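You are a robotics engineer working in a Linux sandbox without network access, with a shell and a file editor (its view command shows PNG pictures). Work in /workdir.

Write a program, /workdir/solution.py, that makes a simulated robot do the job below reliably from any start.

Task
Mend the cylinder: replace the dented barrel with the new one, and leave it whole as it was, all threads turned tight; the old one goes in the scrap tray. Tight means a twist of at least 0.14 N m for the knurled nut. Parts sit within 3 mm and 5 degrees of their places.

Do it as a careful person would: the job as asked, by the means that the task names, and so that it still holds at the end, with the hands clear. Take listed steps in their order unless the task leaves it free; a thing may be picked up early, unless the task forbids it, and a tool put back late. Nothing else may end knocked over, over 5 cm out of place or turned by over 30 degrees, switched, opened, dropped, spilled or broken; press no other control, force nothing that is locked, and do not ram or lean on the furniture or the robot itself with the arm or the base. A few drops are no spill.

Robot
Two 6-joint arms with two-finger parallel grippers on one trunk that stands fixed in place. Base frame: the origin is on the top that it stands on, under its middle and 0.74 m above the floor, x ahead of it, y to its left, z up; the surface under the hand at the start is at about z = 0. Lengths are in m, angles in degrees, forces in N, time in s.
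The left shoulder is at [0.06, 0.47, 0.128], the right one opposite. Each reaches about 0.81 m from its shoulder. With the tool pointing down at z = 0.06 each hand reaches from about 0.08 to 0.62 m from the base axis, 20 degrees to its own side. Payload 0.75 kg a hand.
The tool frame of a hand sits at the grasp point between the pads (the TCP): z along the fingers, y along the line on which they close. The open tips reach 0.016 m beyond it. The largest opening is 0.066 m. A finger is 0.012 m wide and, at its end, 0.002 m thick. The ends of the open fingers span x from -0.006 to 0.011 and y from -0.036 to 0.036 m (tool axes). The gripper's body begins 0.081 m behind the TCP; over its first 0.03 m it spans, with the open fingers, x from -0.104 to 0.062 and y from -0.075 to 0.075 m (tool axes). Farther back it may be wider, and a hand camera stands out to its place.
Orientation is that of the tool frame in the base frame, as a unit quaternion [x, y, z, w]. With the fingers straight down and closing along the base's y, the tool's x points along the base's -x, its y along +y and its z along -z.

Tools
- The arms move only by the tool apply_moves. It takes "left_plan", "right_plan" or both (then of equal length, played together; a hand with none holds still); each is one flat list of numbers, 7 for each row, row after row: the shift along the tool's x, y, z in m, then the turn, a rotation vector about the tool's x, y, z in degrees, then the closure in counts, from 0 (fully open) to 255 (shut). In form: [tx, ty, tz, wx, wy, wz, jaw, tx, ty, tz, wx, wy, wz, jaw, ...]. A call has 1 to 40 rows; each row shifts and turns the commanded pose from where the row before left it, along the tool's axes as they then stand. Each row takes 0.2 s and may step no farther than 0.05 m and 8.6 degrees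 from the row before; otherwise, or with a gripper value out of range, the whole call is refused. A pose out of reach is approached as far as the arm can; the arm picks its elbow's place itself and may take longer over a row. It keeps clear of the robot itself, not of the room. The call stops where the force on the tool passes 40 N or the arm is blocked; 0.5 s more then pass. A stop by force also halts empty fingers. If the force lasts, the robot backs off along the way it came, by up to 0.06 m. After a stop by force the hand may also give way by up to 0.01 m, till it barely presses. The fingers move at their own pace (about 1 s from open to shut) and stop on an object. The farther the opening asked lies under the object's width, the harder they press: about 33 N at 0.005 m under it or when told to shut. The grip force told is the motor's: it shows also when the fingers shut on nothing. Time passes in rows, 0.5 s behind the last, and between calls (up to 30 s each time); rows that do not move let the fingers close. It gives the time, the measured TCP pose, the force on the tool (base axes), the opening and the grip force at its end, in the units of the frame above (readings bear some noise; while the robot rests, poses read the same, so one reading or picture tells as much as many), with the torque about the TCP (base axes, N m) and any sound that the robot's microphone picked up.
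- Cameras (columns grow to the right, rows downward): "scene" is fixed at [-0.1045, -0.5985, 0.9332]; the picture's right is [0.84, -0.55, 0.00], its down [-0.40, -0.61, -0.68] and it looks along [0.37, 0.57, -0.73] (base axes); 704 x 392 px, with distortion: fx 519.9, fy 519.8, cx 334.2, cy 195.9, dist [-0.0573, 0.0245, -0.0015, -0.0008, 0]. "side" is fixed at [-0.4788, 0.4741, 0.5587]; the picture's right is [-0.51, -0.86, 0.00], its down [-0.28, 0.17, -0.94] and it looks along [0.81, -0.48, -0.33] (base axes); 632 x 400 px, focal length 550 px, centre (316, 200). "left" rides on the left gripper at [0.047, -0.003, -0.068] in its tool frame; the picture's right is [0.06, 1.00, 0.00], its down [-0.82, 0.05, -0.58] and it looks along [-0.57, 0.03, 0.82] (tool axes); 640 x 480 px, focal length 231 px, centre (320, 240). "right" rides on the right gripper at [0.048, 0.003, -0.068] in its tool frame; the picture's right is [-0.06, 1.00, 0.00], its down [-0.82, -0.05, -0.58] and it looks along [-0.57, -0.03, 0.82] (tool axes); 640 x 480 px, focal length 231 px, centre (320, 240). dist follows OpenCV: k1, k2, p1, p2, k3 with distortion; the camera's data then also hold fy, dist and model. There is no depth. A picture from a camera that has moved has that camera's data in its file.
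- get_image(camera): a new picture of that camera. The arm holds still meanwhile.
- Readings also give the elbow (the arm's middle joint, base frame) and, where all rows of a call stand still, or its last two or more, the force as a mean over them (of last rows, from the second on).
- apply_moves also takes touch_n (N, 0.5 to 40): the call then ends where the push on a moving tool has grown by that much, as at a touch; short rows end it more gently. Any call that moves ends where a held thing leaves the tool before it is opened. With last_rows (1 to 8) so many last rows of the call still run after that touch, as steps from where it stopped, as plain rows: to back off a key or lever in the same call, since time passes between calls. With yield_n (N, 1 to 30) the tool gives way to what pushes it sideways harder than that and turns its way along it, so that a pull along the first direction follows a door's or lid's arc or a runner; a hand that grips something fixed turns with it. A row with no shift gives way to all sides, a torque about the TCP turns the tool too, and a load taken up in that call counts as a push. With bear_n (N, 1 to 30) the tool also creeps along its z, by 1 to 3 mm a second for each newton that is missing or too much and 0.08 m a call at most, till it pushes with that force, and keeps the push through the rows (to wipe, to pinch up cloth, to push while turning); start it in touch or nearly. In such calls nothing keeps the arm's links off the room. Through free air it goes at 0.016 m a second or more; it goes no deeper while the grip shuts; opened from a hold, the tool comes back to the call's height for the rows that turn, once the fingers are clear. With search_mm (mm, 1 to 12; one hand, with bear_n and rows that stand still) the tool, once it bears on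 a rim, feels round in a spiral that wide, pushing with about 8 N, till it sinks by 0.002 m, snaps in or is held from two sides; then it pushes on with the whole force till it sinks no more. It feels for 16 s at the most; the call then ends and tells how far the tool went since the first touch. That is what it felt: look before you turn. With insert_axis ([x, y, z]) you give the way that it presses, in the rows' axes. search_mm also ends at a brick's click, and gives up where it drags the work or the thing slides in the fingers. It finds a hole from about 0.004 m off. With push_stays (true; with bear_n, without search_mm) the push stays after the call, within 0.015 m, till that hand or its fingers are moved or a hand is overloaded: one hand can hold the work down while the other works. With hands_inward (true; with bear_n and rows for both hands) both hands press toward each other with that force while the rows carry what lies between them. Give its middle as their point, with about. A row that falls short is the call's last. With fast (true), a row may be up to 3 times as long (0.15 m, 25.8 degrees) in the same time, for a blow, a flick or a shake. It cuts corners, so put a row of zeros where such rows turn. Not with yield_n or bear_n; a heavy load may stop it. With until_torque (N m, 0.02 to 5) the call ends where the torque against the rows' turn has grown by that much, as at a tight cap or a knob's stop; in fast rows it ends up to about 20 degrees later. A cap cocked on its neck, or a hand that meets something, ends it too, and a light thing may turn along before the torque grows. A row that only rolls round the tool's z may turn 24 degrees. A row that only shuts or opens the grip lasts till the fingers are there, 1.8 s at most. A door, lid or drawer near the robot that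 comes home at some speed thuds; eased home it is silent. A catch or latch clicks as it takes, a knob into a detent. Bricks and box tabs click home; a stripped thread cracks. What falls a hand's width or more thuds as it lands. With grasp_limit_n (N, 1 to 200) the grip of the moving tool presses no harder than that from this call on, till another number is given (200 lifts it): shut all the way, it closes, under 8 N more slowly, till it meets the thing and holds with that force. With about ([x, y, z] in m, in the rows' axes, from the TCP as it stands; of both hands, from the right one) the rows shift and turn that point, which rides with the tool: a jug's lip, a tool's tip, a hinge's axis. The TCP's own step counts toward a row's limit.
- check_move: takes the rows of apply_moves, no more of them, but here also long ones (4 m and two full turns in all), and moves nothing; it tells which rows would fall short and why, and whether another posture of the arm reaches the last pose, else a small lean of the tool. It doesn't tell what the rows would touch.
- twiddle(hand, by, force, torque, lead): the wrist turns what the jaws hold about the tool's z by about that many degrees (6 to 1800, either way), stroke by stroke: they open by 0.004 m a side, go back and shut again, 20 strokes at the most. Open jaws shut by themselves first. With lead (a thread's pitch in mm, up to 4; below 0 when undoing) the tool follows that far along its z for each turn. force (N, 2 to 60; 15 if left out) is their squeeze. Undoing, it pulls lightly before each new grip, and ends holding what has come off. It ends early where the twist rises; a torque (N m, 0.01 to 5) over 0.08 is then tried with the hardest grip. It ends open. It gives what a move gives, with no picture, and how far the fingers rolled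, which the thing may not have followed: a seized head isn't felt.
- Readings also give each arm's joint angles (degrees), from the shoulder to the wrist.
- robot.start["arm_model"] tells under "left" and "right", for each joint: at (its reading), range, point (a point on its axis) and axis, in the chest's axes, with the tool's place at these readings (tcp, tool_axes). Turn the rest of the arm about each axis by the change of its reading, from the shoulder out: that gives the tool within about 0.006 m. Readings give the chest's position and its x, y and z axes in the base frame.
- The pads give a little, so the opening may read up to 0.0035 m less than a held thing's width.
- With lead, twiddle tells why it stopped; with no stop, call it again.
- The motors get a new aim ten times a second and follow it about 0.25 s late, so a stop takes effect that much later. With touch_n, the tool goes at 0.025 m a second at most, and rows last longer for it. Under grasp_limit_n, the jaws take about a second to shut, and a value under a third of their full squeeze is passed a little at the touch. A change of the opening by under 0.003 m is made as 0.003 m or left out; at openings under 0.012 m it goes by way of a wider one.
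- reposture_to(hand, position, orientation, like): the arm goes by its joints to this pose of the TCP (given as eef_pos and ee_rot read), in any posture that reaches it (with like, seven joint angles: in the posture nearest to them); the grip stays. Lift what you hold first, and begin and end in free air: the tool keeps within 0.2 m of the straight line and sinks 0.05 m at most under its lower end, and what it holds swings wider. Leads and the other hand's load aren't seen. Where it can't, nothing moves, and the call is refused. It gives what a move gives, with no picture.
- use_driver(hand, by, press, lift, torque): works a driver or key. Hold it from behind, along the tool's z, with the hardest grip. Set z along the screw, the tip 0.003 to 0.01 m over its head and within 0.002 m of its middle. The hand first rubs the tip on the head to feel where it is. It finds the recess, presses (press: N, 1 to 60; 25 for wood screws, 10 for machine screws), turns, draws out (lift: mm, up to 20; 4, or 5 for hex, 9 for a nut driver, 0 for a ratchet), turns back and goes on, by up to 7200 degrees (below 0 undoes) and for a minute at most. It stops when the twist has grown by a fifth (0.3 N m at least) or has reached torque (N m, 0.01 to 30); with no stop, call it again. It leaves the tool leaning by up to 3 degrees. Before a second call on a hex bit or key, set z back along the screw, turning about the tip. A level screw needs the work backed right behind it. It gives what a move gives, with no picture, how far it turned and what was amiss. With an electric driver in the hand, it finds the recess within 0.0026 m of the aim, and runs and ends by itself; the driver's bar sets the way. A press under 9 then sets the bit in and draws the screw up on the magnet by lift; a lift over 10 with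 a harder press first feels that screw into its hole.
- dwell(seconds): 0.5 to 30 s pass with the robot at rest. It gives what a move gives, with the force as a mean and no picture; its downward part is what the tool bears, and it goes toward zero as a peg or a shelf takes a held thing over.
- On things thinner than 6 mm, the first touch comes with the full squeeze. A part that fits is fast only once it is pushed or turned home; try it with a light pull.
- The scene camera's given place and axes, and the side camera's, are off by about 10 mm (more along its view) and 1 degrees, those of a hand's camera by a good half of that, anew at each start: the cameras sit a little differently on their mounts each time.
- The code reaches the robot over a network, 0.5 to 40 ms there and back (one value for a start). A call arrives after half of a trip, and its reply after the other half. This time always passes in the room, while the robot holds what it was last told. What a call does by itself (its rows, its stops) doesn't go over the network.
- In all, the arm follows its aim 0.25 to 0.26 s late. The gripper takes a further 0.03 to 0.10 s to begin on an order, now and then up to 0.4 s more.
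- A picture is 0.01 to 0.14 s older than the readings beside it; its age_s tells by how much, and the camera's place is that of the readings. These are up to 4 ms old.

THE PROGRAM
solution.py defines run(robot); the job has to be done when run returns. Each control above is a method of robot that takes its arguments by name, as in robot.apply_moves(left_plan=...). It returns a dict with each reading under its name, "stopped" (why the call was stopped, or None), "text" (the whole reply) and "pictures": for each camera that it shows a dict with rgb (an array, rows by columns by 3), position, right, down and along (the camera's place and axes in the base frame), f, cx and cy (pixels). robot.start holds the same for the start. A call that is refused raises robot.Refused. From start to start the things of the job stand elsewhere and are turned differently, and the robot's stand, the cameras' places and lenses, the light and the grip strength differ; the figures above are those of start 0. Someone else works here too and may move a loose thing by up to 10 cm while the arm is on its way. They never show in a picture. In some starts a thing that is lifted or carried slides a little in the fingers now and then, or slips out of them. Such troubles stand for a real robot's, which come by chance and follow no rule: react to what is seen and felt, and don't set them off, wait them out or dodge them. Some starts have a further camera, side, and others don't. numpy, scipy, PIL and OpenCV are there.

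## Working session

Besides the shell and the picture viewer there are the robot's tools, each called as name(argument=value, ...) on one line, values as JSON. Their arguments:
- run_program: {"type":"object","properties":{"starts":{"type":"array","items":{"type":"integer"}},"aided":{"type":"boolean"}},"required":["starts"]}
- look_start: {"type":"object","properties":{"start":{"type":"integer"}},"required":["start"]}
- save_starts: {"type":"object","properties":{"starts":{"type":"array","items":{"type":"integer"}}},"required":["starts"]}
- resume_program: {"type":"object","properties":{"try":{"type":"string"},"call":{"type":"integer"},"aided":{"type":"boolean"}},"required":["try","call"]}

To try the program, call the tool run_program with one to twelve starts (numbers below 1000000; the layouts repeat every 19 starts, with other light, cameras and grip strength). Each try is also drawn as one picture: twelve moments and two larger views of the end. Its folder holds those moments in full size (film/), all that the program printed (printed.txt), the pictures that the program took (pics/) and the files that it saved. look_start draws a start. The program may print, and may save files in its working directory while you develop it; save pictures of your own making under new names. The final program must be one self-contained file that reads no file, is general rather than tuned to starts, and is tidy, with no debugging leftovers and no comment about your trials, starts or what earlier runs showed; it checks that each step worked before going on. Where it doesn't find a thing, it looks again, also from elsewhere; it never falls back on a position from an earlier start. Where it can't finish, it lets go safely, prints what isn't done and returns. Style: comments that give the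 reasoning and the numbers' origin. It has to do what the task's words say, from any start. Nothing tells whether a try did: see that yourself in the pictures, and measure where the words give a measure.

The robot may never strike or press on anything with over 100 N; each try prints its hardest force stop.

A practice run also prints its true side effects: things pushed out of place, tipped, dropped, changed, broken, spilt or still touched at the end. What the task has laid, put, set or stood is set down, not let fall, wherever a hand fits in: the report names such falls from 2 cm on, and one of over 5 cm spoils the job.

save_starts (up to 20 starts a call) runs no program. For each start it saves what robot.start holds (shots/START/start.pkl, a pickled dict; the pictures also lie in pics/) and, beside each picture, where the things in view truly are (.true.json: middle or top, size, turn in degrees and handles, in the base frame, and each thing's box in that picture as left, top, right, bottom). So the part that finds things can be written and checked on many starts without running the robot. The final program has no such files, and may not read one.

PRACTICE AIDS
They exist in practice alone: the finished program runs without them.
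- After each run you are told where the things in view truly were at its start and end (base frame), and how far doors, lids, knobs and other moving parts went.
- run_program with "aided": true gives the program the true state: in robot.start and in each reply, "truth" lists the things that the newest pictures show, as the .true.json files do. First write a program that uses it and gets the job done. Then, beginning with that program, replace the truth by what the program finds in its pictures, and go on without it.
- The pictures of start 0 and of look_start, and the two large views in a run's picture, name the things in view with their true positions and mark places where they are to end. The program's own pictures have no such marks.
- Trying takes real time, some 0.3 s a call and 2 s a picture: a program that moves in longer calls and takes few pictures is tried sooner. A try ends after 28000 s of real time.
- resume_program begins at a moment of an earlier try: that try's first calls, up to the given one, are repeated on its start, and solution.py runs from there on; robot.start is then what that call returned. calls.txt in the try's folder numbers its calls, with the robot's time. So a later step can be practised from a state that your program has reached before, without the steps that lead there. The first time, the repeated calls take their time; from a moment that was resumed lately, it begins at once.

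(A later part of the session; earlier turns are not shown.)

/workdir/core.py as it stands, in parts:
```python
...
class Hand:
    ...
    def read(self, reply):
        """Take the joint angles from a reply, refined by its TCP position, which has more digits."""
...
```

run_program(starts=[77,72,70,74,130,131,132,133,134,135,137,141], aided=true)

```text
start 77: the program ran to its end; ended at 1794 s after 1137 calls; force stops 0; side effects: none; picture: runs/041_start77/film.png
truly, at the start (base frame, m): new barrel middle [0.35, 0.018, 0.035], turned 38.0 degrees; end cover middle [0.235, 0.125, 0.149], turned -90.0 degrees; knurled nut middle [0.212, 0.148, 0.17], turned -90.0 degrees; knurled nut middle [0.258, 0.148, 0.17], turned -90.0 degrees; knurled nut middle [0.212, 0.102, 0.17], turned -90.0 degrees; knurled nut middle [0.258, 0.102, 0.17], turned -90.0 degrees; dented barrel middle [0.235, 0.125, 0.105], turned -90.0 degrees; scrap tray top [0.182, -0.144, 0.004], turned -91.0 degrees; leaflet middle [0.578, 0.113, 0.133], turned -74.0 degrees; blue parts tray middle [0.255, 0.445, 0.008], turned -90.0 degrees
truly, at the end (base frame, m): new barrel middle [0.235, 0.125, 0.105], turned 5.0 degrees; end cover middle [0.235, 0.124, 0.148], turned -90.0 degrees; knurled nut middle [0.212, 0.148, 0.17], turned 177.0 degrees; knurled nut middle [0.258, 0.148, 0.17], turned -3.0 degrees; knurled nut middle [0.212, 0.102, 0.17], turned 25.0 degrees; knurled nut middle [0.258, 0.102, 0.17], turned -49.0 degrees; dented barrel middle [0.182, -0.142, 0.039], turned -92.0 degrees; scrap tray top [0.182, -0.144, 0.004], turned -91.0 degrees; scrap tray middle [0.182, -0.144, 0.018], turned -91.0 degrees; leaflet middle [0.578, 0.113, 0.133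], turned -74.0 degrees; blue parts tray middle [0.255, 0.445, 0.008], turned -90.0 degrees
396 the end cover is not where it was; looking again
487 the nut 1 has slipped out of the fingers; looking again
605 the nut 2 has slipped out of the fingers; looking again
716 the nut 3 has slipped out of the fingers; looking again
850 the nut 4 has slipped out of the fingers; looking again

start 72: the program ran to its end; ended at 1674 s after 1048 calls; force stops 0; side effects: none; picture: runs/041_start72/film.png
truly, at the start (base frame, m): new barrel middle [0.299, -0.003, 0.035], turned -100.0 degrees; end cover middle [0.165, 0.075, 0.149], turned 90.0 degrees; knurled nut middle [0.188, 0.052, 0.17], turned 90.0 degrees; knurled nut middle [0.142, 0.052, 0.17], turned 90.0 degrees; knurled nut middle [0.188, 0.098, 0.17], turned 90.0 degrees; knurled nut middle [0.142, 0.098, 0.17], turned 90.0 degrees; dented barrel middle [0.165, 0.075, 0.105], turned 90.0 degrees; scrap tray top [0.265, 0.226, 0.004], turned 126.0 degrees; scrap tray middle [0.265, 0.226, 0.018], turned 126.0 degrees; blue parts tray middle [0.145, -0.245, 0.008], turned 90.0 degrees
truly, at the end (base frame, m): new barrel middle [0.165, 0.074, 0.105], turned -127.0 degrees; end cover middle [0.165, 0.075, 0.148], turned 90.0 degrees; knurled nut middle [0.188, 0.052, 0.17], turned -173.0 degrees; knurled nut middle [0.142, 0.052, 0.17], turned 32.0 degrees; knurled nut middle [0.188, 0.098, 0.17], turned -158.0 degrees; knurled nut middle [0.142, 0.098, 0.17], turned 135.0 degrees; dented barrel middle [0.263, 0.224, 0.039], turned 129.0 degrees; scrap tray top [0.265, 0.226, 0.004], turned 126.0 degrees; scrap tray middle [0.265, 0.226, 0.018], turned 126.0 degrees; blue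 parts tray middle [0.145, -0.245, 0.008], turned 90.0 degrees; leaflet middle [-0.181, 0.11, 0.133], turned 89.0 degrees
120 the nut 2 has slipped out of the fingers; looking again
453 the nut 1 has slipped out of the fingers; looking again
794 the nut 4 has slipped out of the fingers; looking again

start 70: the program ran to its end; ended at 1569 s after 963 calls; force stops 0; side effects: none; picture: runs/041_start70/film.png
truly, at the start (base frame, m): new barrel middle [0.089, 0.168, 0.035], turned 77.0 degrees; end cover middle [0.235, 0.075, 0.149], turned -90.0 degrees; knurled nut middle [0.212, 0.098, 0.17], turned -90.0 degrees; knurled nut middle [0.258, 0.098, 0.17], turned -90.0 degrees; knurled nut middle [0.212, 0.052, 0.17], turned -90.0 degrees; knurled nut middle [0.258, 0.052, 0.17], turned -90.0 degrees; dented barrel middle [0.235, 0.075, 0.105], turned -90.0 degrees; scrap tray top [0.136, -0.129, 0.004], turned -90.0 degrees; leaflet middle [0.516, 0.134, 0.133], turned -89.0 degrees; blue parts tray middle [0.255, 0.395, 0.008], turned -90.0 degrees
truly, at the end (base frame, m): new barrel middle [0.235, 0.075, 0.105], turned 125.0 degrees; end cover middle [0.235, 0.075, 0.148], turned -90.0 degrees; knurled nut middle [0.212, 0.098, 0.17], turned 31.0 degrees; knurled nut middle [0.258, 0.098, 0.17], turned 16.0 degrees; knurled nut middle [0.212, 0.052, 0.17], turned 17.0 degrees; knurled nut middle [0.258, 0.052, 0.17], turned 39.0 degrees; dented barrel middle [0.141, -0.133, 0.039], turned -110.0 degrees; scrap tray top [0.136, -0.129, 0.004], turned -90.0 degrees; leaflet middle [0.516, 0.134, 0.133], turned -89.0 degrees; scrap tray middle [0.136, -0.129, 0.018], turned -90.0 degrees; blue parts tray middle [0.255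, 0.395, 0.008], turned -90.0 degrees
322 the new barrel is not where it was; looking again
501 the nut 2 is not where it was; looking again
695 the nut 4 has slipped out of the fingers; looking again

start 74: the program ran to its end; ended at 2302 s after 1327 calls; force stops 0; side effects: none; picture: runs/041_start74/film.png
truly, at the start (base frame, m): new barrel middle [0.222, 0.113, 0.035], turned 136.0 degrees; end cover middle [0.185, -0.025, 0.149], turned -90.0 degrees; knurled nut middle [0.162, -0.002, 0.17], turned -90.0 degrees; knurled nut middle [0.208, -0.002, 0.17], turned -90.0 degrees; knurled nut middle [0.162, -0.048, 0.17], turned -90.0 degrees; knurled nut middle [0.208, -0.048, 0.17], turned -90.0 degrees; dented barrel middle [0.185, -0.025, 0.105], turned -90.0 degrees; scrap tray top [0.185, -0.199, 0.004], turned -102.0 degrees; scrap tray middle [0.185, -0.199, 0.018], turned -102.0 degrees; leaflet middle [0.464, 0.043, 0.133], turned -108.0 degrees; blue parts tray middle [0.205, 0.295, 0.008], turned -90.0 degrees
truly, at the end (base frame, m): new barrel middle [0.185, -0.026, 0.105], turned 91.0 degrees; end cover middle [0.185, -0.026, 0.148], turned 180.0 degrees; knurled nut middle [0.162, -0.002, 0.17], turned 3.0 degrees; knurled nut middle [0.208, -0.002, 0.17], turned 28.0 degrees; knurled nut middle [0.162, -0.048, 0.17], turned 18.0 degrees; knurled nut middle [0.208, -0.048, 0.17], turned -35.0 degrees; dented barrel middle [0.185, -0.199, 0.039], turned -115.0 degrees; scrap tray top [0.186, -0.198, 0.004], turned -102.0 degrees; scrap tray middle [0.186, -0.198, 0.018], turned -102.0 degrees; leaflet middle [0.464, 0.043, 0.133], turned -108.0 degrees; blue parts tray middle [0.205, 0.295, 0.008], turned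 -90.0 degrees
341 the new barrel is not where it was; looking again
365 the new barrel is nowhere to be seen; looking again
445 stopped in row 7 (right hand): the held thing left the tool; the commanded pose is now the measured one; looking again
517 the nut 1 has slipped out of the fingers; looking again
541 the nut 1 is nowhere to be seen; looking again
563 no hand reaches the nut 1; looking again
865 the nut 3 has slipped out of the fingers; looking again
950 stopped in row 6 (right hand): the held thing left the tool; the commanded pose is now the measured one; looking again
1049 stopped in row 6 (right hand): the held thing left the tool; the commanded pose is now the measured one; looking again

start 130: the program ran to its end; ended at 1620 s after 1016 calls; force stops 0; side effects: none; picture: runs/041_start130/film.png
truly, at the start (base frame, m): new barrel middle [0.277, 0.306, 0.035], turned -84.0 degrees; end cover middle [0.235, 0.125, 0.149], turned -90.0 degrees; knurled nut middle [0.212, 0.148, 0.17], turned -90.0 degrees; knurled nut middle [0.258, 0.148, 0.17], turned -90.0 degrees; knurled nut middle [0.212, 0.102, 0.17], turned -90.0 degrees; knurled nut middle [0.258, 0.102, 0.17], turned -90.0 degrees; dented barrel middle [0.235, 0.125, 0.105], turned -90.0 degrees; scrap tray top [0.162, -0.131, 0.004], turned -104.0 degrees; blue parts tray middle [0.255, 0.445, 0.008], turned -90.0 degrees; leaflet middle [0.558, 0.046, 0.133], turned -100.0 degrees
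truly, at the end (base frame, m): new barrel middle [0.235, 0.125, 0.105], turned -137.0 degrees; end cover middle [0.235, 0.125, 0.148], turned -90.0 degrees; knurled nut middle [0.212, 0.148, 0.17], turned 17.0 degrees; knurled nut middle [0.258, 0.148, 0.17], turned 17.0 degrees; knurled nut middle [0.212, 0.102, 0.17], turned 18.0 degrees; knurled nut middle [0.258, 0.102, 0.17], turned -33.0 degrees; dented barrel middle [0.169, -0.13, 0.039], turned -98.0 degrees; scrap tray top [0.162, -0.131, 0.004], turned -104.0 degrees; scrap tray middle [0.162, -0.131, 0.018], turned -104.0 degrees; leaflet middle [0.558, 0.046, 0.133], turned -100.0 degrees; blue parts tray middle [0.255, 0.445, 0.008], turned -90.0 degrees
438 the nut 1 has slipped out of the fingers; looking again
557 the nut 2 has slipped out of the fingers; looking again
683 the nut 3 has slipped out of the fingers; looking again

start 131: the program ran to its end; ended at 1691 s after 1058 calls; force stops 0; side effects: none; picture: runs/041_start131/film.png
truly, at the start (base frame, m): new barrel middle [0.222, 0.113, 0.035], turned 136.0 degrees; end cover middle [0.185, -0.025, 0.149], turned -90.0 degrees; knurled nut middle [0.162, -0.002, 0.17], turned -90.0 degrees; knurled nut middle [0.208, -0.002, 0.17], turned -90.0 degrees; knurled nut middle [0.162, -0.048, 0.17], turned -90.0 degrees; knurled nut middle [0.208, -0.048, 0.17], turned -90.0 degrees; dented barrel middle [0.185, -0.025, 0.105], turned -90.0 degrees; scrap tray top [0.185, -0.199, 0.004], turned -102.0 degrees; scrap tray middle [0.185, -0.199, 0.018], turned -102.0 degrees; leaflet middle [0.464, 0.043, 0.133], turned -108.0 degrees; blue parts tray middle [0.205, 0.295, 0.008], turned -90.0 degrees
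truly, at the end (base frame, m): new barrel middle [0.185, -0.025, 0.105], turned 111.0 degrees; end cover middle [0.185, -0.025, 0.148], turned -90.0 degrees; knurled nut middle [0.162, -0.002, 0.17], turned -12.0 degrees; knurled nut middle [0.208, -0.002, 0.17], turned 28.0 degrees; knurled nut middle [0.162, -0.048, 0.17], turned -21.0 degrees; knurled nut middle [0.208, -0.048, 0.17], turned 146.0 degrees; dented barrel middle [0.189, -0.191, 0.039], turned -114.0 degrees; scrap tray top [0.185, -0.199, 0.004], turned -102.0 degrees; scrap tray middle [0.185, -0.199, 0.018], turned -102.0 degrees; leaflet middle [0.464, 0.043, 0.133], turned -108.0 degrees; blue parts tray middle [0.205, 0.295, 0.008], turned -90.0 degrees
597 the nut 3 has slipped out of the fingers; looking again
729 the nut 4 has slipped out of the fingers; looking again

start 132: the program ran to its end; ended at 1588 s after 945 calls; force stops 0; side effects: none; picture: runs/041_start132/film.png
truly, at the start (base frame, m): new barrel middle [0.154, 0.081, 0.035], turned 99.0 degrees; end cover middle [0.235, 0.125, 0.149], turned -90.0 degrees; knurled nut middle [0.212, 0.148, 0.17], turned -90.0 degrees; knurled nut middle [0.258, 0.148, 0.17], turned -90.0 degrees; knurled nut middle [0.212, 0.102, 0.17], turned -90.0 degrees; knurled nut middle [0.258, 0.102, 0.17], turned -90.0 degrees; dented barrel middle [0.235, 0.125, 0.105], turned -90.0 degrees; scrap tray top [0.139, -0.108, 0.004], turned -92.0 degrees; leaflet middle [0.485, 0.219, 0.133], turned -78.0 degrees; blue parts tray middle [0.255, 0.445, 0.008], turned -90.0 degrees
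truly, at the end (base frame, m): new barrel middle [0.235, 0.124, 0.105], turned 23.0 degrees; end cover middle [0.235, 0.125, 0.148], turned -90.0 degrees; knurled nut middle [0.212, 0.148, 0.17], turned 31.0 degrees; knurled nut middle [0.258, 0.148, 0.17], turned 46.0 degrees; knurled nut middle [0.212, 0.102, 0.17], turned -36.0 degrees; knurled nut middle [0.258, 0.102, 0.17], turned 50.0 degrees; dented barrel middle [0.141, -0.108, 0.039], turned -124.0 degrees; scrap tray top [0.139, -0.108, 0.004], turned -92.0 degrees; leaflet middle [0.485, 0.219, 0.133], turned -78.0 degrees; scrap tray middle [0.139, -0.108, 0.018], turned -92.0 degrees; blue parts tray middle [0.255, 0.445, 0.008], turned -90.0 degrees
508 the nut 2 has slipped out of the fingers; looking again
695 the nut 4 has slipped out of the fingers; looking again

start 133: the program ran to its end; ended at 1971 s after 1223 calls; force stops 0; side effects: none; picture: runs/041_start133/film.png
truly, at the start (base frame, m): new barrel middle [0.325, 0.144, 0.035], turned -49.0 degrees; end cover middle [0.235, 0.075, 0.149], turned -90.0 degrees; knurled nut middle [0.212, 0.098, 0.17], turned -90.0 degrees; knurled nut middle [0.258, 0.098, 0.17], turned -90.0 degrees; knurled nut middle [0.212, 0.052, 0.17], turned -90.0 degrees; knurled nut middle [0.258, 0.052, 0.17], turned -90.0 degrees; dented barrel middle [0.235, 0.075, 0.105], turned -90.0 degrees; scrap tray top [0.319, -0.163, 0.004], turned -79.0 degrees; leaflet middle [0.512, 0.198, 0.133], turned -83.0 degrees; blue parts tray middle [0.255, 0.395, 0.008], turned -90.0 degrees; scrap tray middle [0.319, -0.163, 0.018], turned -79.0 degrees
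truly, at the end (base frame, m): new barrel middle [0.235, 0.075, 0.105], turned -136.0 degrees; end cover middle [0.236, 0.074, 0.148], turned -90.0 degrees; knurled nut middle [0.212, 0.098, 0.17], turned 140.0 degrees; knurled nut middle [0.258, 0.098, 0.17], turned -21.0 degrees; knurled nut middle [0.212, 0.052, 0.17], turned -30.0 degrees; knurled nut middle [0.258, 0.052, 0.17], turned 62.0 degrees; dented barrel middle [0.32, -0.164, 0.039], turned -129.0 degrees; scrap tray top [0.319, -0.163, 0.004], turned -79.0 degrees; scrap tray middle [0.319, -0.163, 0.018], turned -79.0 degrees; leaflet middle [0.512, 0.198, 0.133], turned -83.0 degrees; blue parts tray middle [0.256, 0.395, 0.008], turned -90.0 degrees
69 the nut 1 has slipped out of the fingers; looking again
475 the nut 1 does not go onto the cylinder; looking again
696 the nut 3 has slipped out of the fingers; looking again
716 the nut 3 is not where it was; looking again
871 the nut 4 has slipped out of the fingers; looking again

start 134: the program ran to its end; ended at 1557 s after 991 calls; force stops 0; side effects: none; picture: runs/041_start134/film.png
truly, at the start (base frame, m): new barrel middle [0.35, 0.018, 0.035], turned 38.0 degrees; end cover middle [0.235, 0.125, 0.149], turned -90.0 degrees; knurled nut middle [0.212, 0.148, 0.17], turned -90.0 degrees; knurled nut middle [0.258, 0.148, 0.17], turned -90.0 degrees; knurled nut middle [0.212, 0.102, 0.17], turned -90.0 degrees; knurled nut middle [0.258, 0.102, 0.17], turned -90.0 degrees; dented barrel middle [0.235, 0.125, 0.105], turned -90.0 degrees; scrap tray top [0.182, -0.144, 0.004], turned -91.0 degrees; leaflet middle [0.578, 0.113, 0.133], turned -74.0 degrees; blue parts tray middle [0.255, 0.445, 0.008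], turned -90.0 degrees
truly, at the end (base frame, m): new barrel middle [0.235, 0.125, 0.105], turned 5.0 degrees; end cover middle [0.235, 0.125, 0.148], turned -90.0 degrees; knurled nut middle [0.212, 0.148, 0.17], turned 25.0 degrees; knurled nut middle [0.258, 0.148, 0.17], turned 48.0 degrees; knurled nut middle [0.212, 0.102, 0.17], turned 26.0 degrees; knurled nut middle [0.258, 0.102, 0.17], turned 22.0 degrees; dented barrel middle [0.182, -0.145, 0.039], turned -90.0 degrees; scrap tray top [0.182, -0.144, 0.004], turned -91.0 degrees; scrap tray middle [0.182, -0.144, 0.018], turned -91.0 degrees; leaflet middle [0.578, 0.113, 0.133], turned -74.0 degrees; blue parts tray middle [0.255, 0.445, 0.008], turned -90.0 degrees
411 the end cover has slipped out of the fingers; looking again
478 the nut 1 has slipped out of the fingers; looking again

start 135: the program ran to its end; ended at 2035 s after 1238 calls; force stops 0; side effects: none; picture: runs/041_start135/film.png
truly, at the start (base frame, m): new barrel middle [0.234, 0.165, 0.035], turned 92.0 degrees; end cover middle [0.235, 0.025, 0.149], turned -90.0 degrees; knurled nut middle [0.212, 0.048, 0.17], turned -90.0 degrees; knurled nut middle [0.258, 0.048, 0.17], turned -90.0 degrees; knurled nut middle [0.212, 0.002, 0.17], turned -90.0 degrees; knurled nut middle [0.258, 0.002, 0.17], turned -90.0 degrees; dented barrel middle [0.235, 0.025, 0.105], turned -90.0 degrees; scrap tray top [0.236, -0.212, 0.004], turned -100.0 degrees; scrap tray middle [0.236, -0.212, 0.018], turned -100.0 degrees; leaflet middle [0.577, 0.093, 0.133], turned -74.0 degrees; blue parts tray middle [0.255, 0.345, 0.008], turned -90.0 degrees
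truly, at the end (base frame, m): new barrel middle [0.235, 0.025, 0.105], turned 51.0 degrees; end cover middle [0.235, 0.025, 0.148], turned -90.0 degrees; knurled nut middle [0.212, 0.048, 0.17], turned -86.0 degrees; knurled nut middle [0.258, 0.048, 0.17], turned 83.0 degrees; knurled nut middle [0.212, 0.002, 0.17], turned -32.0 degrees; knurled nut middle [0.258, 0.002, 0.17], turned 6.0 degrees; dented barrel middle [0.237, -0.214, 0.039], turned -127.0 degrees; scrap tray top [0.236, -0.212, 0.004], turned -100.0 degrees; scrap tray middle [0.236, -0.212, 0.018], turned -100.0 degrees; leaflet middle [0.577, 0.093, 0.133], turned -74.0 degrees; blue parts tray middle [0.255, 0.345, 0.008], turned -90.0 degrees
186 stopped in row 10 (left hand): the held thing left the tool; the commanded pose is now the measured one; looking again
319 the dented barrel has slipped out of the fingers; looking again
541 the nut 2 is not where it was; looking again
667 no hand reaches the nut 3; looking again
682 no hand reaches the nut 3; looking again
709 the fingers touched something on their way to the nut 3; looking again
772 stopped in row 5 (left hand): the held thing left the tool; the commanded pose is now the measured one; looking again
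930 the nut 4 has slipped out of the fingers; looking again

start 137: the program ran to its end; ended at 1853 s after 1183 calls; force stops 0; side effects: none; picture: runs/041_start137/film.png
truly, at the start (base frame, m): new barrel middle [0.29, 0.124, 0.035], turned -133.0 degrees; end cover middle [0.185, -0.025, 0.149], turned -90.0 degrees; knurled nut middle [0.162, -0.002, 0.17], turned -90.0 degrees; knurled nut middle [0.208, -0.002, 0.17], turned -90.0 degrees; knurled nut middle [0.162, -0.048, 0.17], turned -90.0 degrees; knurled nut middle [0.208, -0.048, 0.17], turned -90.0 degrees; dented barrel middle [0.185, -0.025, 0.105], turned -90.0 degrees; scrap tray top [0.089, -0.203, 0.004], turned -96.0 degrees; leaflet middle [0.484, -0.139, 0.133], turned -88.0 degrees; blue parts tray middle [0.205, 0.295, 0.008], turned -90.0 degrees; scrap tray middle [0.089, -0.203, 0.018], turned -96.0 degrees
truly, at the end (base frame, m): new barrel middle [0.185, -0.025, 0.105], turned -166.0 degrees; end cover middle [0.186, -0.025, 0.148], turned -90.0 degrees; knurled nut middle [0.162, -0.002, 0.17], turned -15.0 degrees; knurled nut middle [0.208, -0.002, 0.17], turned 7.0 degrees; knurled nut middle [0.162, -0.048, 0.17], turned 23.0 degrees; knurled nut middle [0.208, -0.048, 0.17], turned 15.0 degrees; dented barrel middle [0.091, -0.203, 0.039], turned -60.0 degrees; scrap tray top [0.089, -0.203, 0.004], turned -96.0 degrees; scrap tray middle [0.089, -0.203, 0.018], turned -96.0 degrees; leaflet middle [0.484, -0.139, 0.133], turned -88.0 degrees; blue parts tray middle [0.205, 0.295, 0.008], turned -90.0 degrees
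440 the nut 1 has slipped out of the fingers; looking again
659 the nut 2 has slipped out of the fingers; looking again
833 the nut 3 has slipped out of the fingers; looking again

start 141: the program ran to its end; ended at 1681 s after 1018 calls; force stops 0; side effects: none; picture: runs/041_start141/film.png
truly, at the start (base frame, m): new barrel middle [0.176, 0.126, 0.035], turned 127.0 degrees; end cover middle [0.185, -0.025, 0.149], turned -90.0 degrees; knurled nut middle [0.162, -0.002, 0.17], turned -90.0 degrees; knurled nut middle [0.208, -0.002, 0.17], turned -90.0 degrees; knurled nut middle [0.162, -0.048, 0.17], turned -90.0 degrees; knurled nut middle [0.208, -0.048, 0.17], turned -90.0 degrees; dented barrel middle [0.185, -0.025, 0.105], turned -90.0 degrees; scrap tray top [0.23, -0.217, 0.004], turned -111.0 degrees; leaflet middle [0.479, -0.15, 0.133], turned -88.0 degrees; scrap tray middle [0.23, -0.217, 0.018], turned -111.0 degrees; blue parts tray middle [0.205, 0.295, 0.008], turned -90.0 degrees
truly, at the end (base frame, m): new barrel middle [0.185, -0.025, 0.105], turned 108.0 degrees; end cover middle [0.186, -0.026, 0.148], turned -90.0 degrees; knurled nut middle [0.162, -0.002, 0.17], turned -12.0 degrees; knurled nut middle [0.208, -0.002, 0.17], turned -25.0 degrees; knurled nut middle [0.162, -0.048, 0.17], turned 10.0 degrees; knurled nut middle [0.208, -0.048, 0.17], turned -7.0 degrees; dented barrel middle [0.23, -0.219, 0.039], turned -126.0 degrees; scrap tray top [0.23, -0.218, 0.004], turned -111.0 degrees; scrap tray middle [0.23, -0.218, 0.018], turned -111.0 degrees; leaflet middle [0.479, -0.15, 0.133], turned -88.0 degrees; blue parts tray middle [0.205, 0.295, 0.008], turned -90.0 degrees
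524 the nut 2 has slipped out of the fingers; looking again
705 the nut 3 is not where it was; looking again
```

```bash
cd /workdir; grep -nE "STEP|TAKE|PUT|SAY|DROP|search|ROLL|FAIL|END" runs/041_start74/log.txt | sed -n '14,110p' | cut -c1-150; cat src/p2*.py
```

```text
97:264 t532 STEP 4 end cover to one side
98:264 t532  TAKE end cover right turn 90 tilt 0  (0.188 -0.023 0.1400 0)
108:282 t555  PUT end cover to one side 
113:299 t577 STEP 5 dented barrel into the scrap tray
114:299 t577  TAKE dented barrel right turn 90 tilt 6  (0.188 -0.023 0.0700 0)
124:318 t603  PUT dented barrel into the scrap tray 
134:335 t623 STEP 6 new barrel onto the cylinder
135:335 t623  TAKE new barrel left turn 294 tilt 15  (0.226 0.115 -0.0013 0)
140:341 t636 SAY the new barrel is not where it was; looking again
148:354 t663   search new barrel  0.00 False best raw 0.77
156:365 t706   search new barrel  0.00 False best raw 0.67
157:365 t706 SAY the new barrel is nowhere to be seen; looking again
166:376 t757   search new barrel  0.76 (0.323 0.113 -0.0017 0) best raw 0.76
168:379 t771   search new barrel near 0.74 (0.322 0.115 -0.0009 0) best raw 0.74
169:379 t771  TAKE new barrel left turn 315 tilt 15  (0.323 0.115 -0.0009 0)
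177:392 t787  PUT new barrel onto the cylinder 
199:430 t827 STEP 7 end cover onto the cylinder
200:430 t827  TAKE end cover right turn 90 tilt 0  (0.370 -0.295 0.0058 0)
204:445 t851 SAY stopped in row 7 (right hand): the held thing left the tool; the commanded pose is now the measured one; looking again
213:458 t882   search end cover  0.85 (0.363 -0.300 0.0052 -46) best raw 0.85
214:461 t893   search end cover near 0.93 (0.364 -0.300 0.0057 42) best raw 0.93
215:461 t893  TAKE end cover right turn 0 tilt 0  (0.364 -0.300 0.0057 42)
221:476 t910  PUT end cover onto the cylinder 
234:499 t934 STEP 8 nut 1 onto the cylinder
235:499 t934  TAKE nut 1 right turn 114 tilt 6  (0.186 -0.323 0.0008 -36)
240:513 t955  DROP nut 1 (0.187 -0.323 0.0869 77)
241:517 t959 SAY the nut 1 has slipped out of the fingers; looking again
250:530 t988   search nut 1  0.00 False best raw 0.69
257:541 t1024   search nut 1  0.00 False best raw 0.60
258:541 t1024 SAY the nut 1 is nowhere to be seen; looking again
266:552 t1063   search nut 1  0.00 False best raw 0.60
273:563 t1099   search nut 1  0.65 (0.342 -0.069 0.0063 axis -18 TIP 62) best raw 0.65
274:563 t1099 SAY no hand reaches the nut 1; looking again
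282:574 t1139   search nut 1  0.72 (0.151 -0.296 0.0199 axis -93 TIP 179) best raw 0.72
284:577 t1148   search nut 1 near 0.84 (0.150 -0.295 0.0214 axis 45 TIP 179) best raw 0.84
285:577 t1148  TAKE nut 1 right turn 291 tilt 180  (0.150 -0.295 0.0214 axis 45 TIP 179)
292:590 t1166  PUT nut 1 onto the cylinder via
297:605 t1182  TAKE nut 1 right turn 291 tilt 135  (0.290 -0.410 0.0225 axis -55 TIP 180)
303:620 t1204  PUT nut 1 onto the cylinder via
309:635 t1224  TAKE nut 1 right turn 111 tilt 45  (0.306 -0.493 0.0136 axis 59 TIP 90)
315:650 t1254  PUT nut 1 onto the cylinder via
320:666 t1274  TAKE nut 1 right turn 111 tilt 6  (0.312 -0.485 0.0010 -114)
326:679 t1289  PUT nut 1 onto the cylinder 
352:739 t1415 STEP 9 nut 2 onto the cylinder
353:739 t1415  TAKE nut 2 right turn 72 tilt 0  (0.310 -0.245 0.0003 -57)
359:752 t1432  PUT nut 2 onto the cylinder 
390:848 t1580 STEP 10 nut 3 onto the cylinder
391:848 t1580  TAKE nut 3 right turn 138 tilt 6  (0.226 -0.375 0.0007 -108)
395:861 t1598  DROP nut 3 (0.224 -0.375 0.0892 29)
396:865 t1602 SAY the nut 3 has slipped out of the fingers; looking again
404:878 t1631   search nut 3  0.86 (0.226 -0.370 0.0102 axis 71 TIP 90) best raw 0.86
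405:881 t1640   search nut 3 near 0.88 (0.227 -0.367 0.0108 axis 71 TIP 89) best raw 0.88
406:881 t1640  TAKE nut 3 right turn 0 tilt 90  (0.227 -0.367 0.0108 axis 71 TIP 89)
412:893 t1659  PUT nut 3 onto the cylinder via
417:909 t1676  TAKE nut 3 right turn 0 tilt 45  (0.272 -0.406 0.0126 axis 0 TIP 89)
423:922 t1697  PUT nut 3 onto the cylinder via
428:936 t1716  TAKE nut 3 right turn 300 tilt 6  (0.281 -0.405 0.0021 77)
432:950 t1736 SAY stopped in row 6 (right hand): the held thing left the tool; the commanded pose is now the measured one; looking again
440:963 t1766   search nut 3  0.89 (0.282 -0.406 0.0005 0) best raw 0.89
441:966 t1772   search nut 3 near 0.88 (0.283 -0.406 0.0006 0) best raw 0.88
442:966 t1772  TAKE nut 3 right turn 15 tilt 6  (0.283 -0.406 0.0006 0)
448:979 t1786  PUT nut 3 onto the cylinder 
472:1035 t1908 STEP 11 nut 4 onto the cylinder
473:1035 t1908  TAKE nut 4 right turn 63 tilt 0  (0.295 -0.325 0.0006 -49)
477:1049 t1926 SAY stopped in row 6 (right hand): the held thing left the tool; the commanded pose is now the measured one; looking again
485:1062 t1955   search nut 4  0.87 (0.298 -0.334 0.0104 axis -76 TIP 89) best raw 0.87
487:1065 t1965   search nut 4 near 0.88 (0.298 -0.333 0.0112 axis -75 TIP 89) best raw 0.88
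488:1065 t1965  TAKE nut 4 right turn 180 tilt 45  (0.298 -0.333 0.0112 axis -75 TIP 89)
497:1080 t1990  PUT nut 4 onto the cylinder via
502:1095 t2009  TAKE nut 4 right turn 180 tilt 0  (0.300 -0.345 0.0004 -153)
508:1108 t2024  PUT nut 4 onto the cylinder 
539:1179 t2168 STEP 12 dented barrel into the scrap tray
540:1180 t2172 MENDED
565:1327 t2302 END
# ---------------------------------------------------------------- the cylinder's parts
# Sizes in mm, measured in close-up pictures. Each part has its origin in the middle of its seating face.

CORNERS = [(-23, -23), (23, 23), (-23, 23), (23, -23)]   # tie rods, in crosswise order
BARREL_SEAT, PISTON_TOP, COVER_SEAT, NUT_SEAT, ROD_TOP = 70, 105, 140, 160, 170
THREAD = 6                                              # a nut is free this far above its seat; the pitch is 1 mm
TRAY_HALF = np.array([85, 75]) * MM


def stand_shape():
    s = Shape().outline(49.8, 74.8, 7, 22).outline(50, 75, 0.5, 22).box(50, 75, 0, 7.5)
    s.outline(39.7, 43, 45.4, 12).box(40, 43, 8, 45.6).outline(30, 30, 46, 10).box(30, 30, 46, BARREL_SEAT)
    for x, y in CORNERS:
        s.circle(math.copysign(34, x), math.copysign(61, y), 12.7, 6.5, 12)
        s.drum(x, y, 2.9, BARREL_SEAT, 156, 10).drum(x, y, 3.05, 156, 168.7, 4).circle(x, y, ROD_TOP + 0.2, 2, 8)
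    return s.circle(0, 0, PISTON_TOP, 20.25, 30).drum(0, 0, 23.1, BARREL_SEAT, 101, 4)


def cover_shape():
    s = Shape().outline(29.9, 29.9, 0, 14).outline(29.9, 29.9, 20, 14).box(30, 30, 0, 20)
    for x, y in CORNERS:
        s.circle(x, y, 20, 3.9, 12).circle(x, y, 0, 3.9, 12)
    return s.circle(0, 0, 22, 7.9, 20).circle(0, 0, 22, 4.4, 14).circle(0, 0, -5, 23.3, 30)


def barrel_shape():
    return (Shape().circle(0, 0, 70, 26.1, 48).circle(0, 0, 70, 23.7, 48).circle(0, 0, 0, 26.1, 30).circle(0, 0, 0, 23.7, 30)
            .drum(0, 0, 26.2, 0, 70, 10, hollow=True))


STAND, COVER, NEW_BARREL = stand_shape(), cover_shape(), barrel_shape()
OLD_BARREL = barrel_shape().circle(0, 0, 10.8, 26.6, 30).circle(0, 0, 28.4, 26.6, 30)   # with its red band
NUT = (Shape().circle(0, 0, 20, 10.83, 28).circle(0, 0, 20, 3.15, 12).circle(0, 0, 8, 10.83, 24)
       .circle(0, 0, 0, 6.45, 16).circle(0, 0, 0, 3.15, 12).drum(0, 0, 10.83, 8, 20, 3).drum(0, 0, 6.45, 0, 8, 2))
NUT_HEAD, BARREL_AXIS = Shape().circle(0, 0, 16, 7, 16).points, Shape().line((0, 0, 0), (0, 0, 70), 12).points


def finger_shape(gap):
    """The fingers' three straight outline edges in the tool frame."""
    s = Shape()
    for side in (-1, 1):
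        for a, b, count in (((8.36, 2.21, 15), (14.35, 15.35, -15), 24), ((8, 0.13, 16.2), (-0.3, 0, 15.8), 8),
                            ((-1.65, 0, 15), (-24.66, 6.39, -48), 36)):
            s.line(*[(x, side * (y + gap / 2 / MM), z) for x, y, z in (a, b)], count)
    return s


FINGER_OUTLINE = np.array([(8.4, 0, 16), (8.4, 2.2, 16), (15, 16, -17), (27.5, 25, -45), (27.5, 48, -45), (0, 48, -62),
                           (-27, 7, -56), (-1.6, 0, 16)]) * MM
```

```bash
cd /workdir; for s in 77 72 70 74 130 131 132 133 134 135 137 141; do echo $s; grep VERIFY runs/041_start$s/log.txt | awk '{printf "   %s%s idle %s:", $4,$5,$7; for(i=NF-3;i<=NF;i++) printf " %s",$i; print ""}'; done
```

```text
77
   nut1 idle 0.020: 0.31/3 0.28/3 0.14/3 0.15/4
   nut2 idle 0.016: 0.27/3 0.25/3 0.16/3 0.17/4
   nut3 idle 0.003: 0.19/3 0.14/3 0.15/3 0.20/3
   nut4 idle 0.007: 0.11/3 0.10/3 0.20/3 0.30/4
72
   nut1 idle 0.020: 0.12/3 0.14/3 0.24/3 0.26/4
   nut2 idle 0.006: 0.10/3 0.14/3 0.25/3 0.23/4
   nut3 idle 0.016: 0.41/2 0.36/3 0.29/3 0.32/4
   nut4 idle 0.005: 0.33/1 0.34/3 0.36/3 0.26/4
70
   nut1 idle 0.009: 0.28/2 0.12/2 0.20/2 0.16/2
   nut2 idle 0.016: 0.11/0 0.16/0 0.25/1 0.31/4
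   nut3 idle 0.000: 0.32/2 0.36/3 0.31/3 0.26/4
   nut4 idle 0.009: 0.30/1 0.31/2 0.34/3 0.29/4
74
   nut1 idle 0.027: 0.16/3 0.21/3 0.19/3 0.28/3
   nut2 idle 0.006: 0.26/1 0.26/1 0.29/3 0.34/5
   nut3 idle 0.023: 0.24/1 0.34/3 0.31/3 0.35/4
   nut4 idle 0.018: 0.22/1 0.28/1 0.25/1 0.33/4
130
   nut1 idle 0.009: 0.34/2 0.14/2 0.17/2 0.19/3
   nut2 idle 0.017: 0.017 0.28/0 0.30/3 0.29/4
   nut3 idle 0.030: 0.18/2 0.22/2 0.33/3 0.41/5
   nut4 idle 0.010: 0.19/1 0.28/2 0.32/3 0.39/5
131
   nut1 idle 0.027: 0.32/3 0.32/3 0.26/3 0.25/3
   nut2 idle 0.011: 0.12/0 0.28/1 0.30/3 0.36/5
   nut3 idle 0.001: 0.11/3 0.16/3 0.22/3 0.24/4
   nut4 idle 0.008: 0.24/0 0.26/1 0.36/2 0.32/4
132
   nut1 idle 0.008: 0.40/2 0.38/3 0.37/3 0.16/4
   nut2 idle 0.007: 0.09/0 0.25/1 0.34/3 0.36/5
   nut3 idle 0.010: 0.28/1 0.30/1 0.34/3 0.37/4
   nut4 idle 0.003: 0.34/1 0.26/3 0.42/3 0.34/4
133
   nut1 idle 0.016: 0.28/2 0.28/2 0.20/3 0.10/3
   nut2 idle 0.025: 0.15/0 0.19/1 0.22/2 0.27/4
   nut3 idle 0.024: 0.39/2 0.35/3 0.30/3 0.22/4
   nut4 idle 0.003: 0.15/3 0.16/3 0.25/3 0.27/4
134
   nut1 idle 0.024: 0.19/3 0.16/3 0.15/3 0.22/3
   nut2 idle 0.013: 0.013 0.22/0 0.31/2 0.31/4
   nut3 idle 0.013: 0.29/3 0.18/3 0.16/3 0.19/4
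   nut4 idle 0.004: 0.33/2 0.36/3 0.25/3 0.32/4
135
   nut1 idle 0.007: 0.34/2 0.31/2 0.30/3 0.25/3
   nut2 idle 0.005: 0.22/2 0.26/2 0.35/3 0.33/4
   nut3 idle 0.010: 0.16/3 0.19/3 0.18/3 0.24/4
   nut4 idle 0.010: 0.33/2 0.29/3 0.30/3 0.34/4
137
   nut1 idle -0.009: 0.10/2 0.19/2 0.28/2 0.36/3
   nut2 idle 0.010: 0.24/3 0.21/3 0.21/3 0.20/4
   nut3 idle 0.010: 0.08/3 0.15/3 0.17/3 0.22/4
   nut4 idle 0.023: 0.18/0 0.24/1 0.37/2 0.34/4
141
   nut1 idle 0.024: 0.31/2 0.22/2 0.16/3 0.15/3
   nut2 idle 0.015: idle 0.015 0.19/2 0.25/5
   nut3 idle 0.024: 0.23/0 0.37/1 0.44/2 0.42/4
   nut4 idle -0.002: 0.22/1 0.31/1 0.35/3 0.38/4
```

```bash
cd /workdir; for s in 141 130 134 137; do echo $s; grep -E "tighten|VERIFY" runs/041_start$s/log.txt | cut -c1-260; done; cat t24.py
```

```text
141
506 t865   tighten True [0.04 0.07 0.04 0.01 0.02 0.06 0.12 0.14 0.14 0.24 0.22 0.03] 0.0203 33.1
697 t1218   tighten True [ 0.02 -0.04  0.01  0.01  0.02  0.03  0.01  0.08  0.07  0.13  0.14  0.13  0.12  0.04  0.05  0.05  0.07  0.15  0.22  0.22  0.19] 0.0205 33.3
793 t1397   tighten True [-0.01  0.07  0.06  0.12  0.15  0.18  0.22  0.24  0.05] 0.0205 33.3
859 t1522   tighten True [0.09 0.06 0.11 0.19 0.22 0.25 0.01] 0.0205 32.6
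923 t1594 VERIFY nut 1 idle 0.024 0.25/0 0.26/0 0.28/0 0.16/0 0.19/0 0.01/0 0.13/0 0.19/1 0.28/1 0.32/1 0.34/2 0.29/2 0.31/2 0.22/2 0.16/3 0.15/3
948 t1618 VERIFY nut 2 idle 0.015 0.19/2 0.25/5
985 t1651 VERIFY nut 3 idle 0.024 0.17/0 0.13/0 0.10/0 0.21/0 0.23/0 0.37/1 0.44/2 0.42/4
1015 t1678 VERIFY nut 4 idle -0.002 0.15/0 0.22/1 0.31/1 0.35/3 0.38/4
130
539 t920   tighten True [0.03 0.08 0.08 0.12 0.12 0.11 0.16 0.18 0.19 0.16 0.18 0.13 0.1  0.05 0.01 0.05 0.01 0.05 0.13 0.2  0.26 0.27] 0.0206 32.8
664 t1130   tighten True [ 0.01  0.01  0.02  0.03  0.01 -0.01  0.06  0.03  0.02  0.04  0.05  0.06  0.09  0.05  0.09  0.14  0.14  0.15  0.16  0.18  0.16  0.11  0.08 -0.03  0.07  0.06  0.16  0.18  0.21  0.24  0.26] 0.0203 32.8
767 t1311   tighten True [0.16 0.21 0.28 0.02] 0.0203 32.9
839 t1443   tighten True [ 0.11  0.14  0.15  0.11  0.08 -0.07  0.09  0.13  0.19  0.24  0.04] 0.0203 33.0
903 t1521 VERIFY nut 1 idle 0.009 0.24/0 0.21/0 0.20/0 0.18/0 0.13/0 0.07/0 0.16/0 0.23/1 0.35/1 0.40/1 0.35/2 0.35/2 0.34/2 0.14/2 0.17/2 0.19/3
930 t1548 VERIFY nut 2 idle 0.017 0.28/0 0.30/3 0.29/4
973 t1582 VERIFY nut 3 idle 0.030 0.31/1 0.26/1 0.26/2 0.21/2 0.15/2 0.13/2 0.08/2 0.18/2 0.22/2 0.33/3 0.41/5
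1013 t1617 VERIFY nut 4 idle 0.010 0.18/1 0.17/1 0.17/1 0.14/1 0.14/1 0.19/1 0.28/2 0.32/3 0.39/5
134
566 t959   tighten True [0.09 0.02 0.02 0.11 0.09 0.12 0.17 0.22 0.22 0.11] 0.0204 32.7
651 t1106   tighten True [-0.03 -0.04 -0.03 -0.04  0.01 -0.    0.07  0.03  0.04  0.06  0.05  0.1   0.09  0.1   0.15  0.22  0.17  0.17  0.06] 0.0204 33.0
721 t1238   tighten True [0.04 0.06 0.04 0.03 0.09 0.14 0.17 0.2  0.2  0.07] 0.0204 33.0
802 t1377   tighten True [0.05 0.12 0.17 0.05 0.07 0.06 0.08 0.08 0.11 0.23 0.24 0.1 ] 0.0205 32.5
868 t1456 VERIFY nut 1 idle 0.024 0.18/0 0.18/0 0.08/0 0.13/0 0.23/0 0.28/1 0.29/1 0.33/2 0.30/2 0.27/2 0.19/3 0.20/3 0.19/3 0.16/3 0.15/3 0.22/3
893 t1480 VERIFY nut 2 idle 0.013 0.22/0 0.31/2 0.31/4
941 t1517 VERIFY nut 3 idle 0.013 0.21/0 0.20/0 0.19/0 0.10/0 0.12/1 0.18/1 0.30/1 0.30/2 0.28/2 0.33/3 0.29/3 0.18/3 0.16/3 0.19/4
988 t1554 VERIFY nut 4 idle 0.004 0.30/0 0.28/0 0.17/1 0.18/1 0.11/1 0.11/1 0.09/1 0.20/2 0.27/2 0.33/2 0.36/3 0.25/3 0.32/4
137
639 t1010   tighten True [0.05 0.13 0.14 0.18 0.17 0.18 0.18 0.25 0.04] 0.0204 32.8
814 t1320   tighten True [ 0.02 -0.02  0.    0.01 -0.01  0.   -0.    0.02 -0.    0.02  0.03  0.09  0.06  0.12  0.13  0.11  0.17  0.16  0.19  0.19  0.23  0.05] 0.0204 32.8
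913 t1512   tighten True [0.04 0.05 0.06 0.09 0.13 0.16 0.22 0.22 0.13] 0.0204 32.5
986 t1649   tighten True [0.01 0.07 0.11 0.1  0.15 0.22 0.23 0.04] 0.0204 32.9
1068 t1738 VERIFY nut 1 idle -0.009 0.17/1 0.12/1 0.16/1 0.23/1 0.24/1 0.39/1 0.33/1 0.31/2 0.25/2 0.19/2 0.18/2 0.14/2 0.10/2 0.19/2 0.28/2 0.36/3
1097 t1765 VERIFY nut 2 idle 0.010 0.28/2 0.24/3 0.21/3 0.21/3 0.20/4
1145 t1812 VERIFY nut 3 idle 0.010 0.19/0 0.02/0 0.11/0 0.17/0 0.18/1 0.24/1 0.30/1 0.34/2 0.28/2 0.27/3 0.08/3 0.15/3 0.17/3 0.22/4
1180 t1850 VERIFY nut 4 idle 0.023 0.15/0 0.11/0 0.12/0 0.18/0 0.24/1 0.37/2 0.34/4
import pickle,sys,re,glob,numpy as np
for run in sys.argv[1:]:
    L=pickle.load(open(f'runs/{run}/calls.pkl','rb'))
    lines=open(f'runs/{run}/log.txt').read().split('\n')
    tr=[(n,r['truth']) for n,k,a,r in L if r.get('truth')]
    c=np.array([t for t in tr[0][1] if t['name']=='end cover'][0]['centre']) if any(t['name']=='end cover' for t in tr[0][1]) else None
    if c is None: c=np.array([t for n,T in tr for t in T if t['name']=='end cover'][0]['centre'])
    C=[(-23,-23),(23,23),(-23,23),(23,-23)]
    def nut(k,n,after=True):
        for m,T in (tr if after else tr[::-1]):
            if (m>=n if after else m<=n):
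                for t in T:
                    if t['name']=='knurled nut' and np.hypot(*(np.array(t['centre'])-c)[:2]-np.array(C[k])*1e-3)<.004 and t['centre'][2]>.16: return t['yaw'],t['centre'][2]
    print(run)
    k=None;info={}
    for l in lines:
        m=re.match(r'(\d+) t\d+ STEP (\d+) nut (\d) onto',l)
        if m: k=int(m[3])-1;info[k]={}
        if k is None: continue
        n=int(l.split()[0]) if l[:1].isdigit() else 0
        if ' threaded True' in l: info[k]['placed']=nut(k,n+2)
        if ' tighten ' in l: info[k].setdefault('t',[]).append(l.split('tighten')[1].replace('0.','.'));info[k]['end']=nut(k,n)
        if 'MENDED' in l:
            for j in info: info[j]['fin']=nut(j,n,False)
        m=re.search(r'VERIFY nut (\d) idle \S+ (.*)',l)
        if m: info[int(m[1])-1]['v']=m[2].replace('0.','.')[:42]
    for j,d in info.items(): print('  ',j+1,d.get('placed'),d.get('end'),d.get('fin'),d.get('v'),'|',*d.get('t',[]))
```

```bash
cd /workdir; cat > t29.py <<'E'
import glob,re,numpy as np
rows=[]
for f in sorted(glob.glob('runs/0[34][0-9]_start*/log.txt')):
    if int(f[5:8])<34: continue
    s=open(f).read().replace('\n ',' ')
    for m in re.finditer(r'tighten (True|False) \[([^\]]*)\] (\S+) (\S+)',s):
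        v=[float(x) for x in m[2].split()][:-1];rows.append((f[5:-8],m[1],len(v),np.mean(v[-3:]) if v else 0,float(m[4]),v))
print(len(rows),'false',[r[:5] for r in rows if r[1]=='False'])
print('force',np.percentile([r[4] for r in rows],[0,1,10,50,90,100]))
print('len',np.percentile([r[2] for r in rows],[0,10,50,90,99,100]))
print('last3',np.percentile([r[3] for r in rows if r[1]=='True'],[0,1,5,10,50,90,100]))
print([(r[0],r[2],round(r[3],3),r[4]) for r in rows if r[3]<.185 or r[2]>30])
# verify: torque at which the nut first has moved 3 deg (max so far)
V={1:[],2:[],3:[],4:[]}
for f in sorted(glob.glob('runs/041_start*/log.txt')):
    for m in re.finditer(r'VERIFY nut (\d) idle \S+ (.*)',open(f).read()):
        p=[x.split('/') for x in m[2].split()];t=[float(a) for a,b in p];d=[int(b) for a,b in p]
        k=next((i for i,x in enumerate(d) if x>=3),len(d)-1);V[int(m[1])].append(max(t[:k+1]))
for k in V: print(k,sorted(V[k]))
E
python3 t29.py
```

```text
188 false [('034_start107', 'False', 26, np.float64(0.17666666666666667), 32.6), ('037_start115', 'False', 31, np.float64(-0.013333333333333334), 33.2), ('041_start135', 'False', 21, np.float64(0.18333333333333335), 33.2)]
force [31.6   31.787 32.6   32.95  33.33  33.9  ]
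len [ 3.    6.   10.   22.   28.26 31.  ]
last3 [0.18333333 0.18613333 0.18666667 0.18666667 0.2        0.22
 0.24333333]
[('034_start100', 10, np.float64(0.183), 32.8), ('034_start107', 26, np.float64(0.177), 32.6), ('037_start115', 31, np.float64(-0.013), 33.2), ('038_start57', 7, np.float64(0.183), 31.7), ('041_start135', 21, np.float64(0.183), 33.2)]
1 [0.31, 0.33, 0.34, 0.34, 0.34, 0.34, 0.37, 0.37, 0.38, 0.39, 0.4, 0.43]
2 [0.22, 0.25, 0.27, 0.27, 0.28, 0.29, 0.3, 0.3, 0.31, 0.31, 0.34, 0.35]
3 [0.32, 0.33, 0.33, 0.33, 0.33, 0.34, 0.34, 0.34, 0.36, 0.39, 0.41, 0.44]
4 [0.32, 0.33, 0.33, 0.33, 0.34, 0.34, 0.34, 0.35, 0.36, 0.36, 0.36, 0.37]
```

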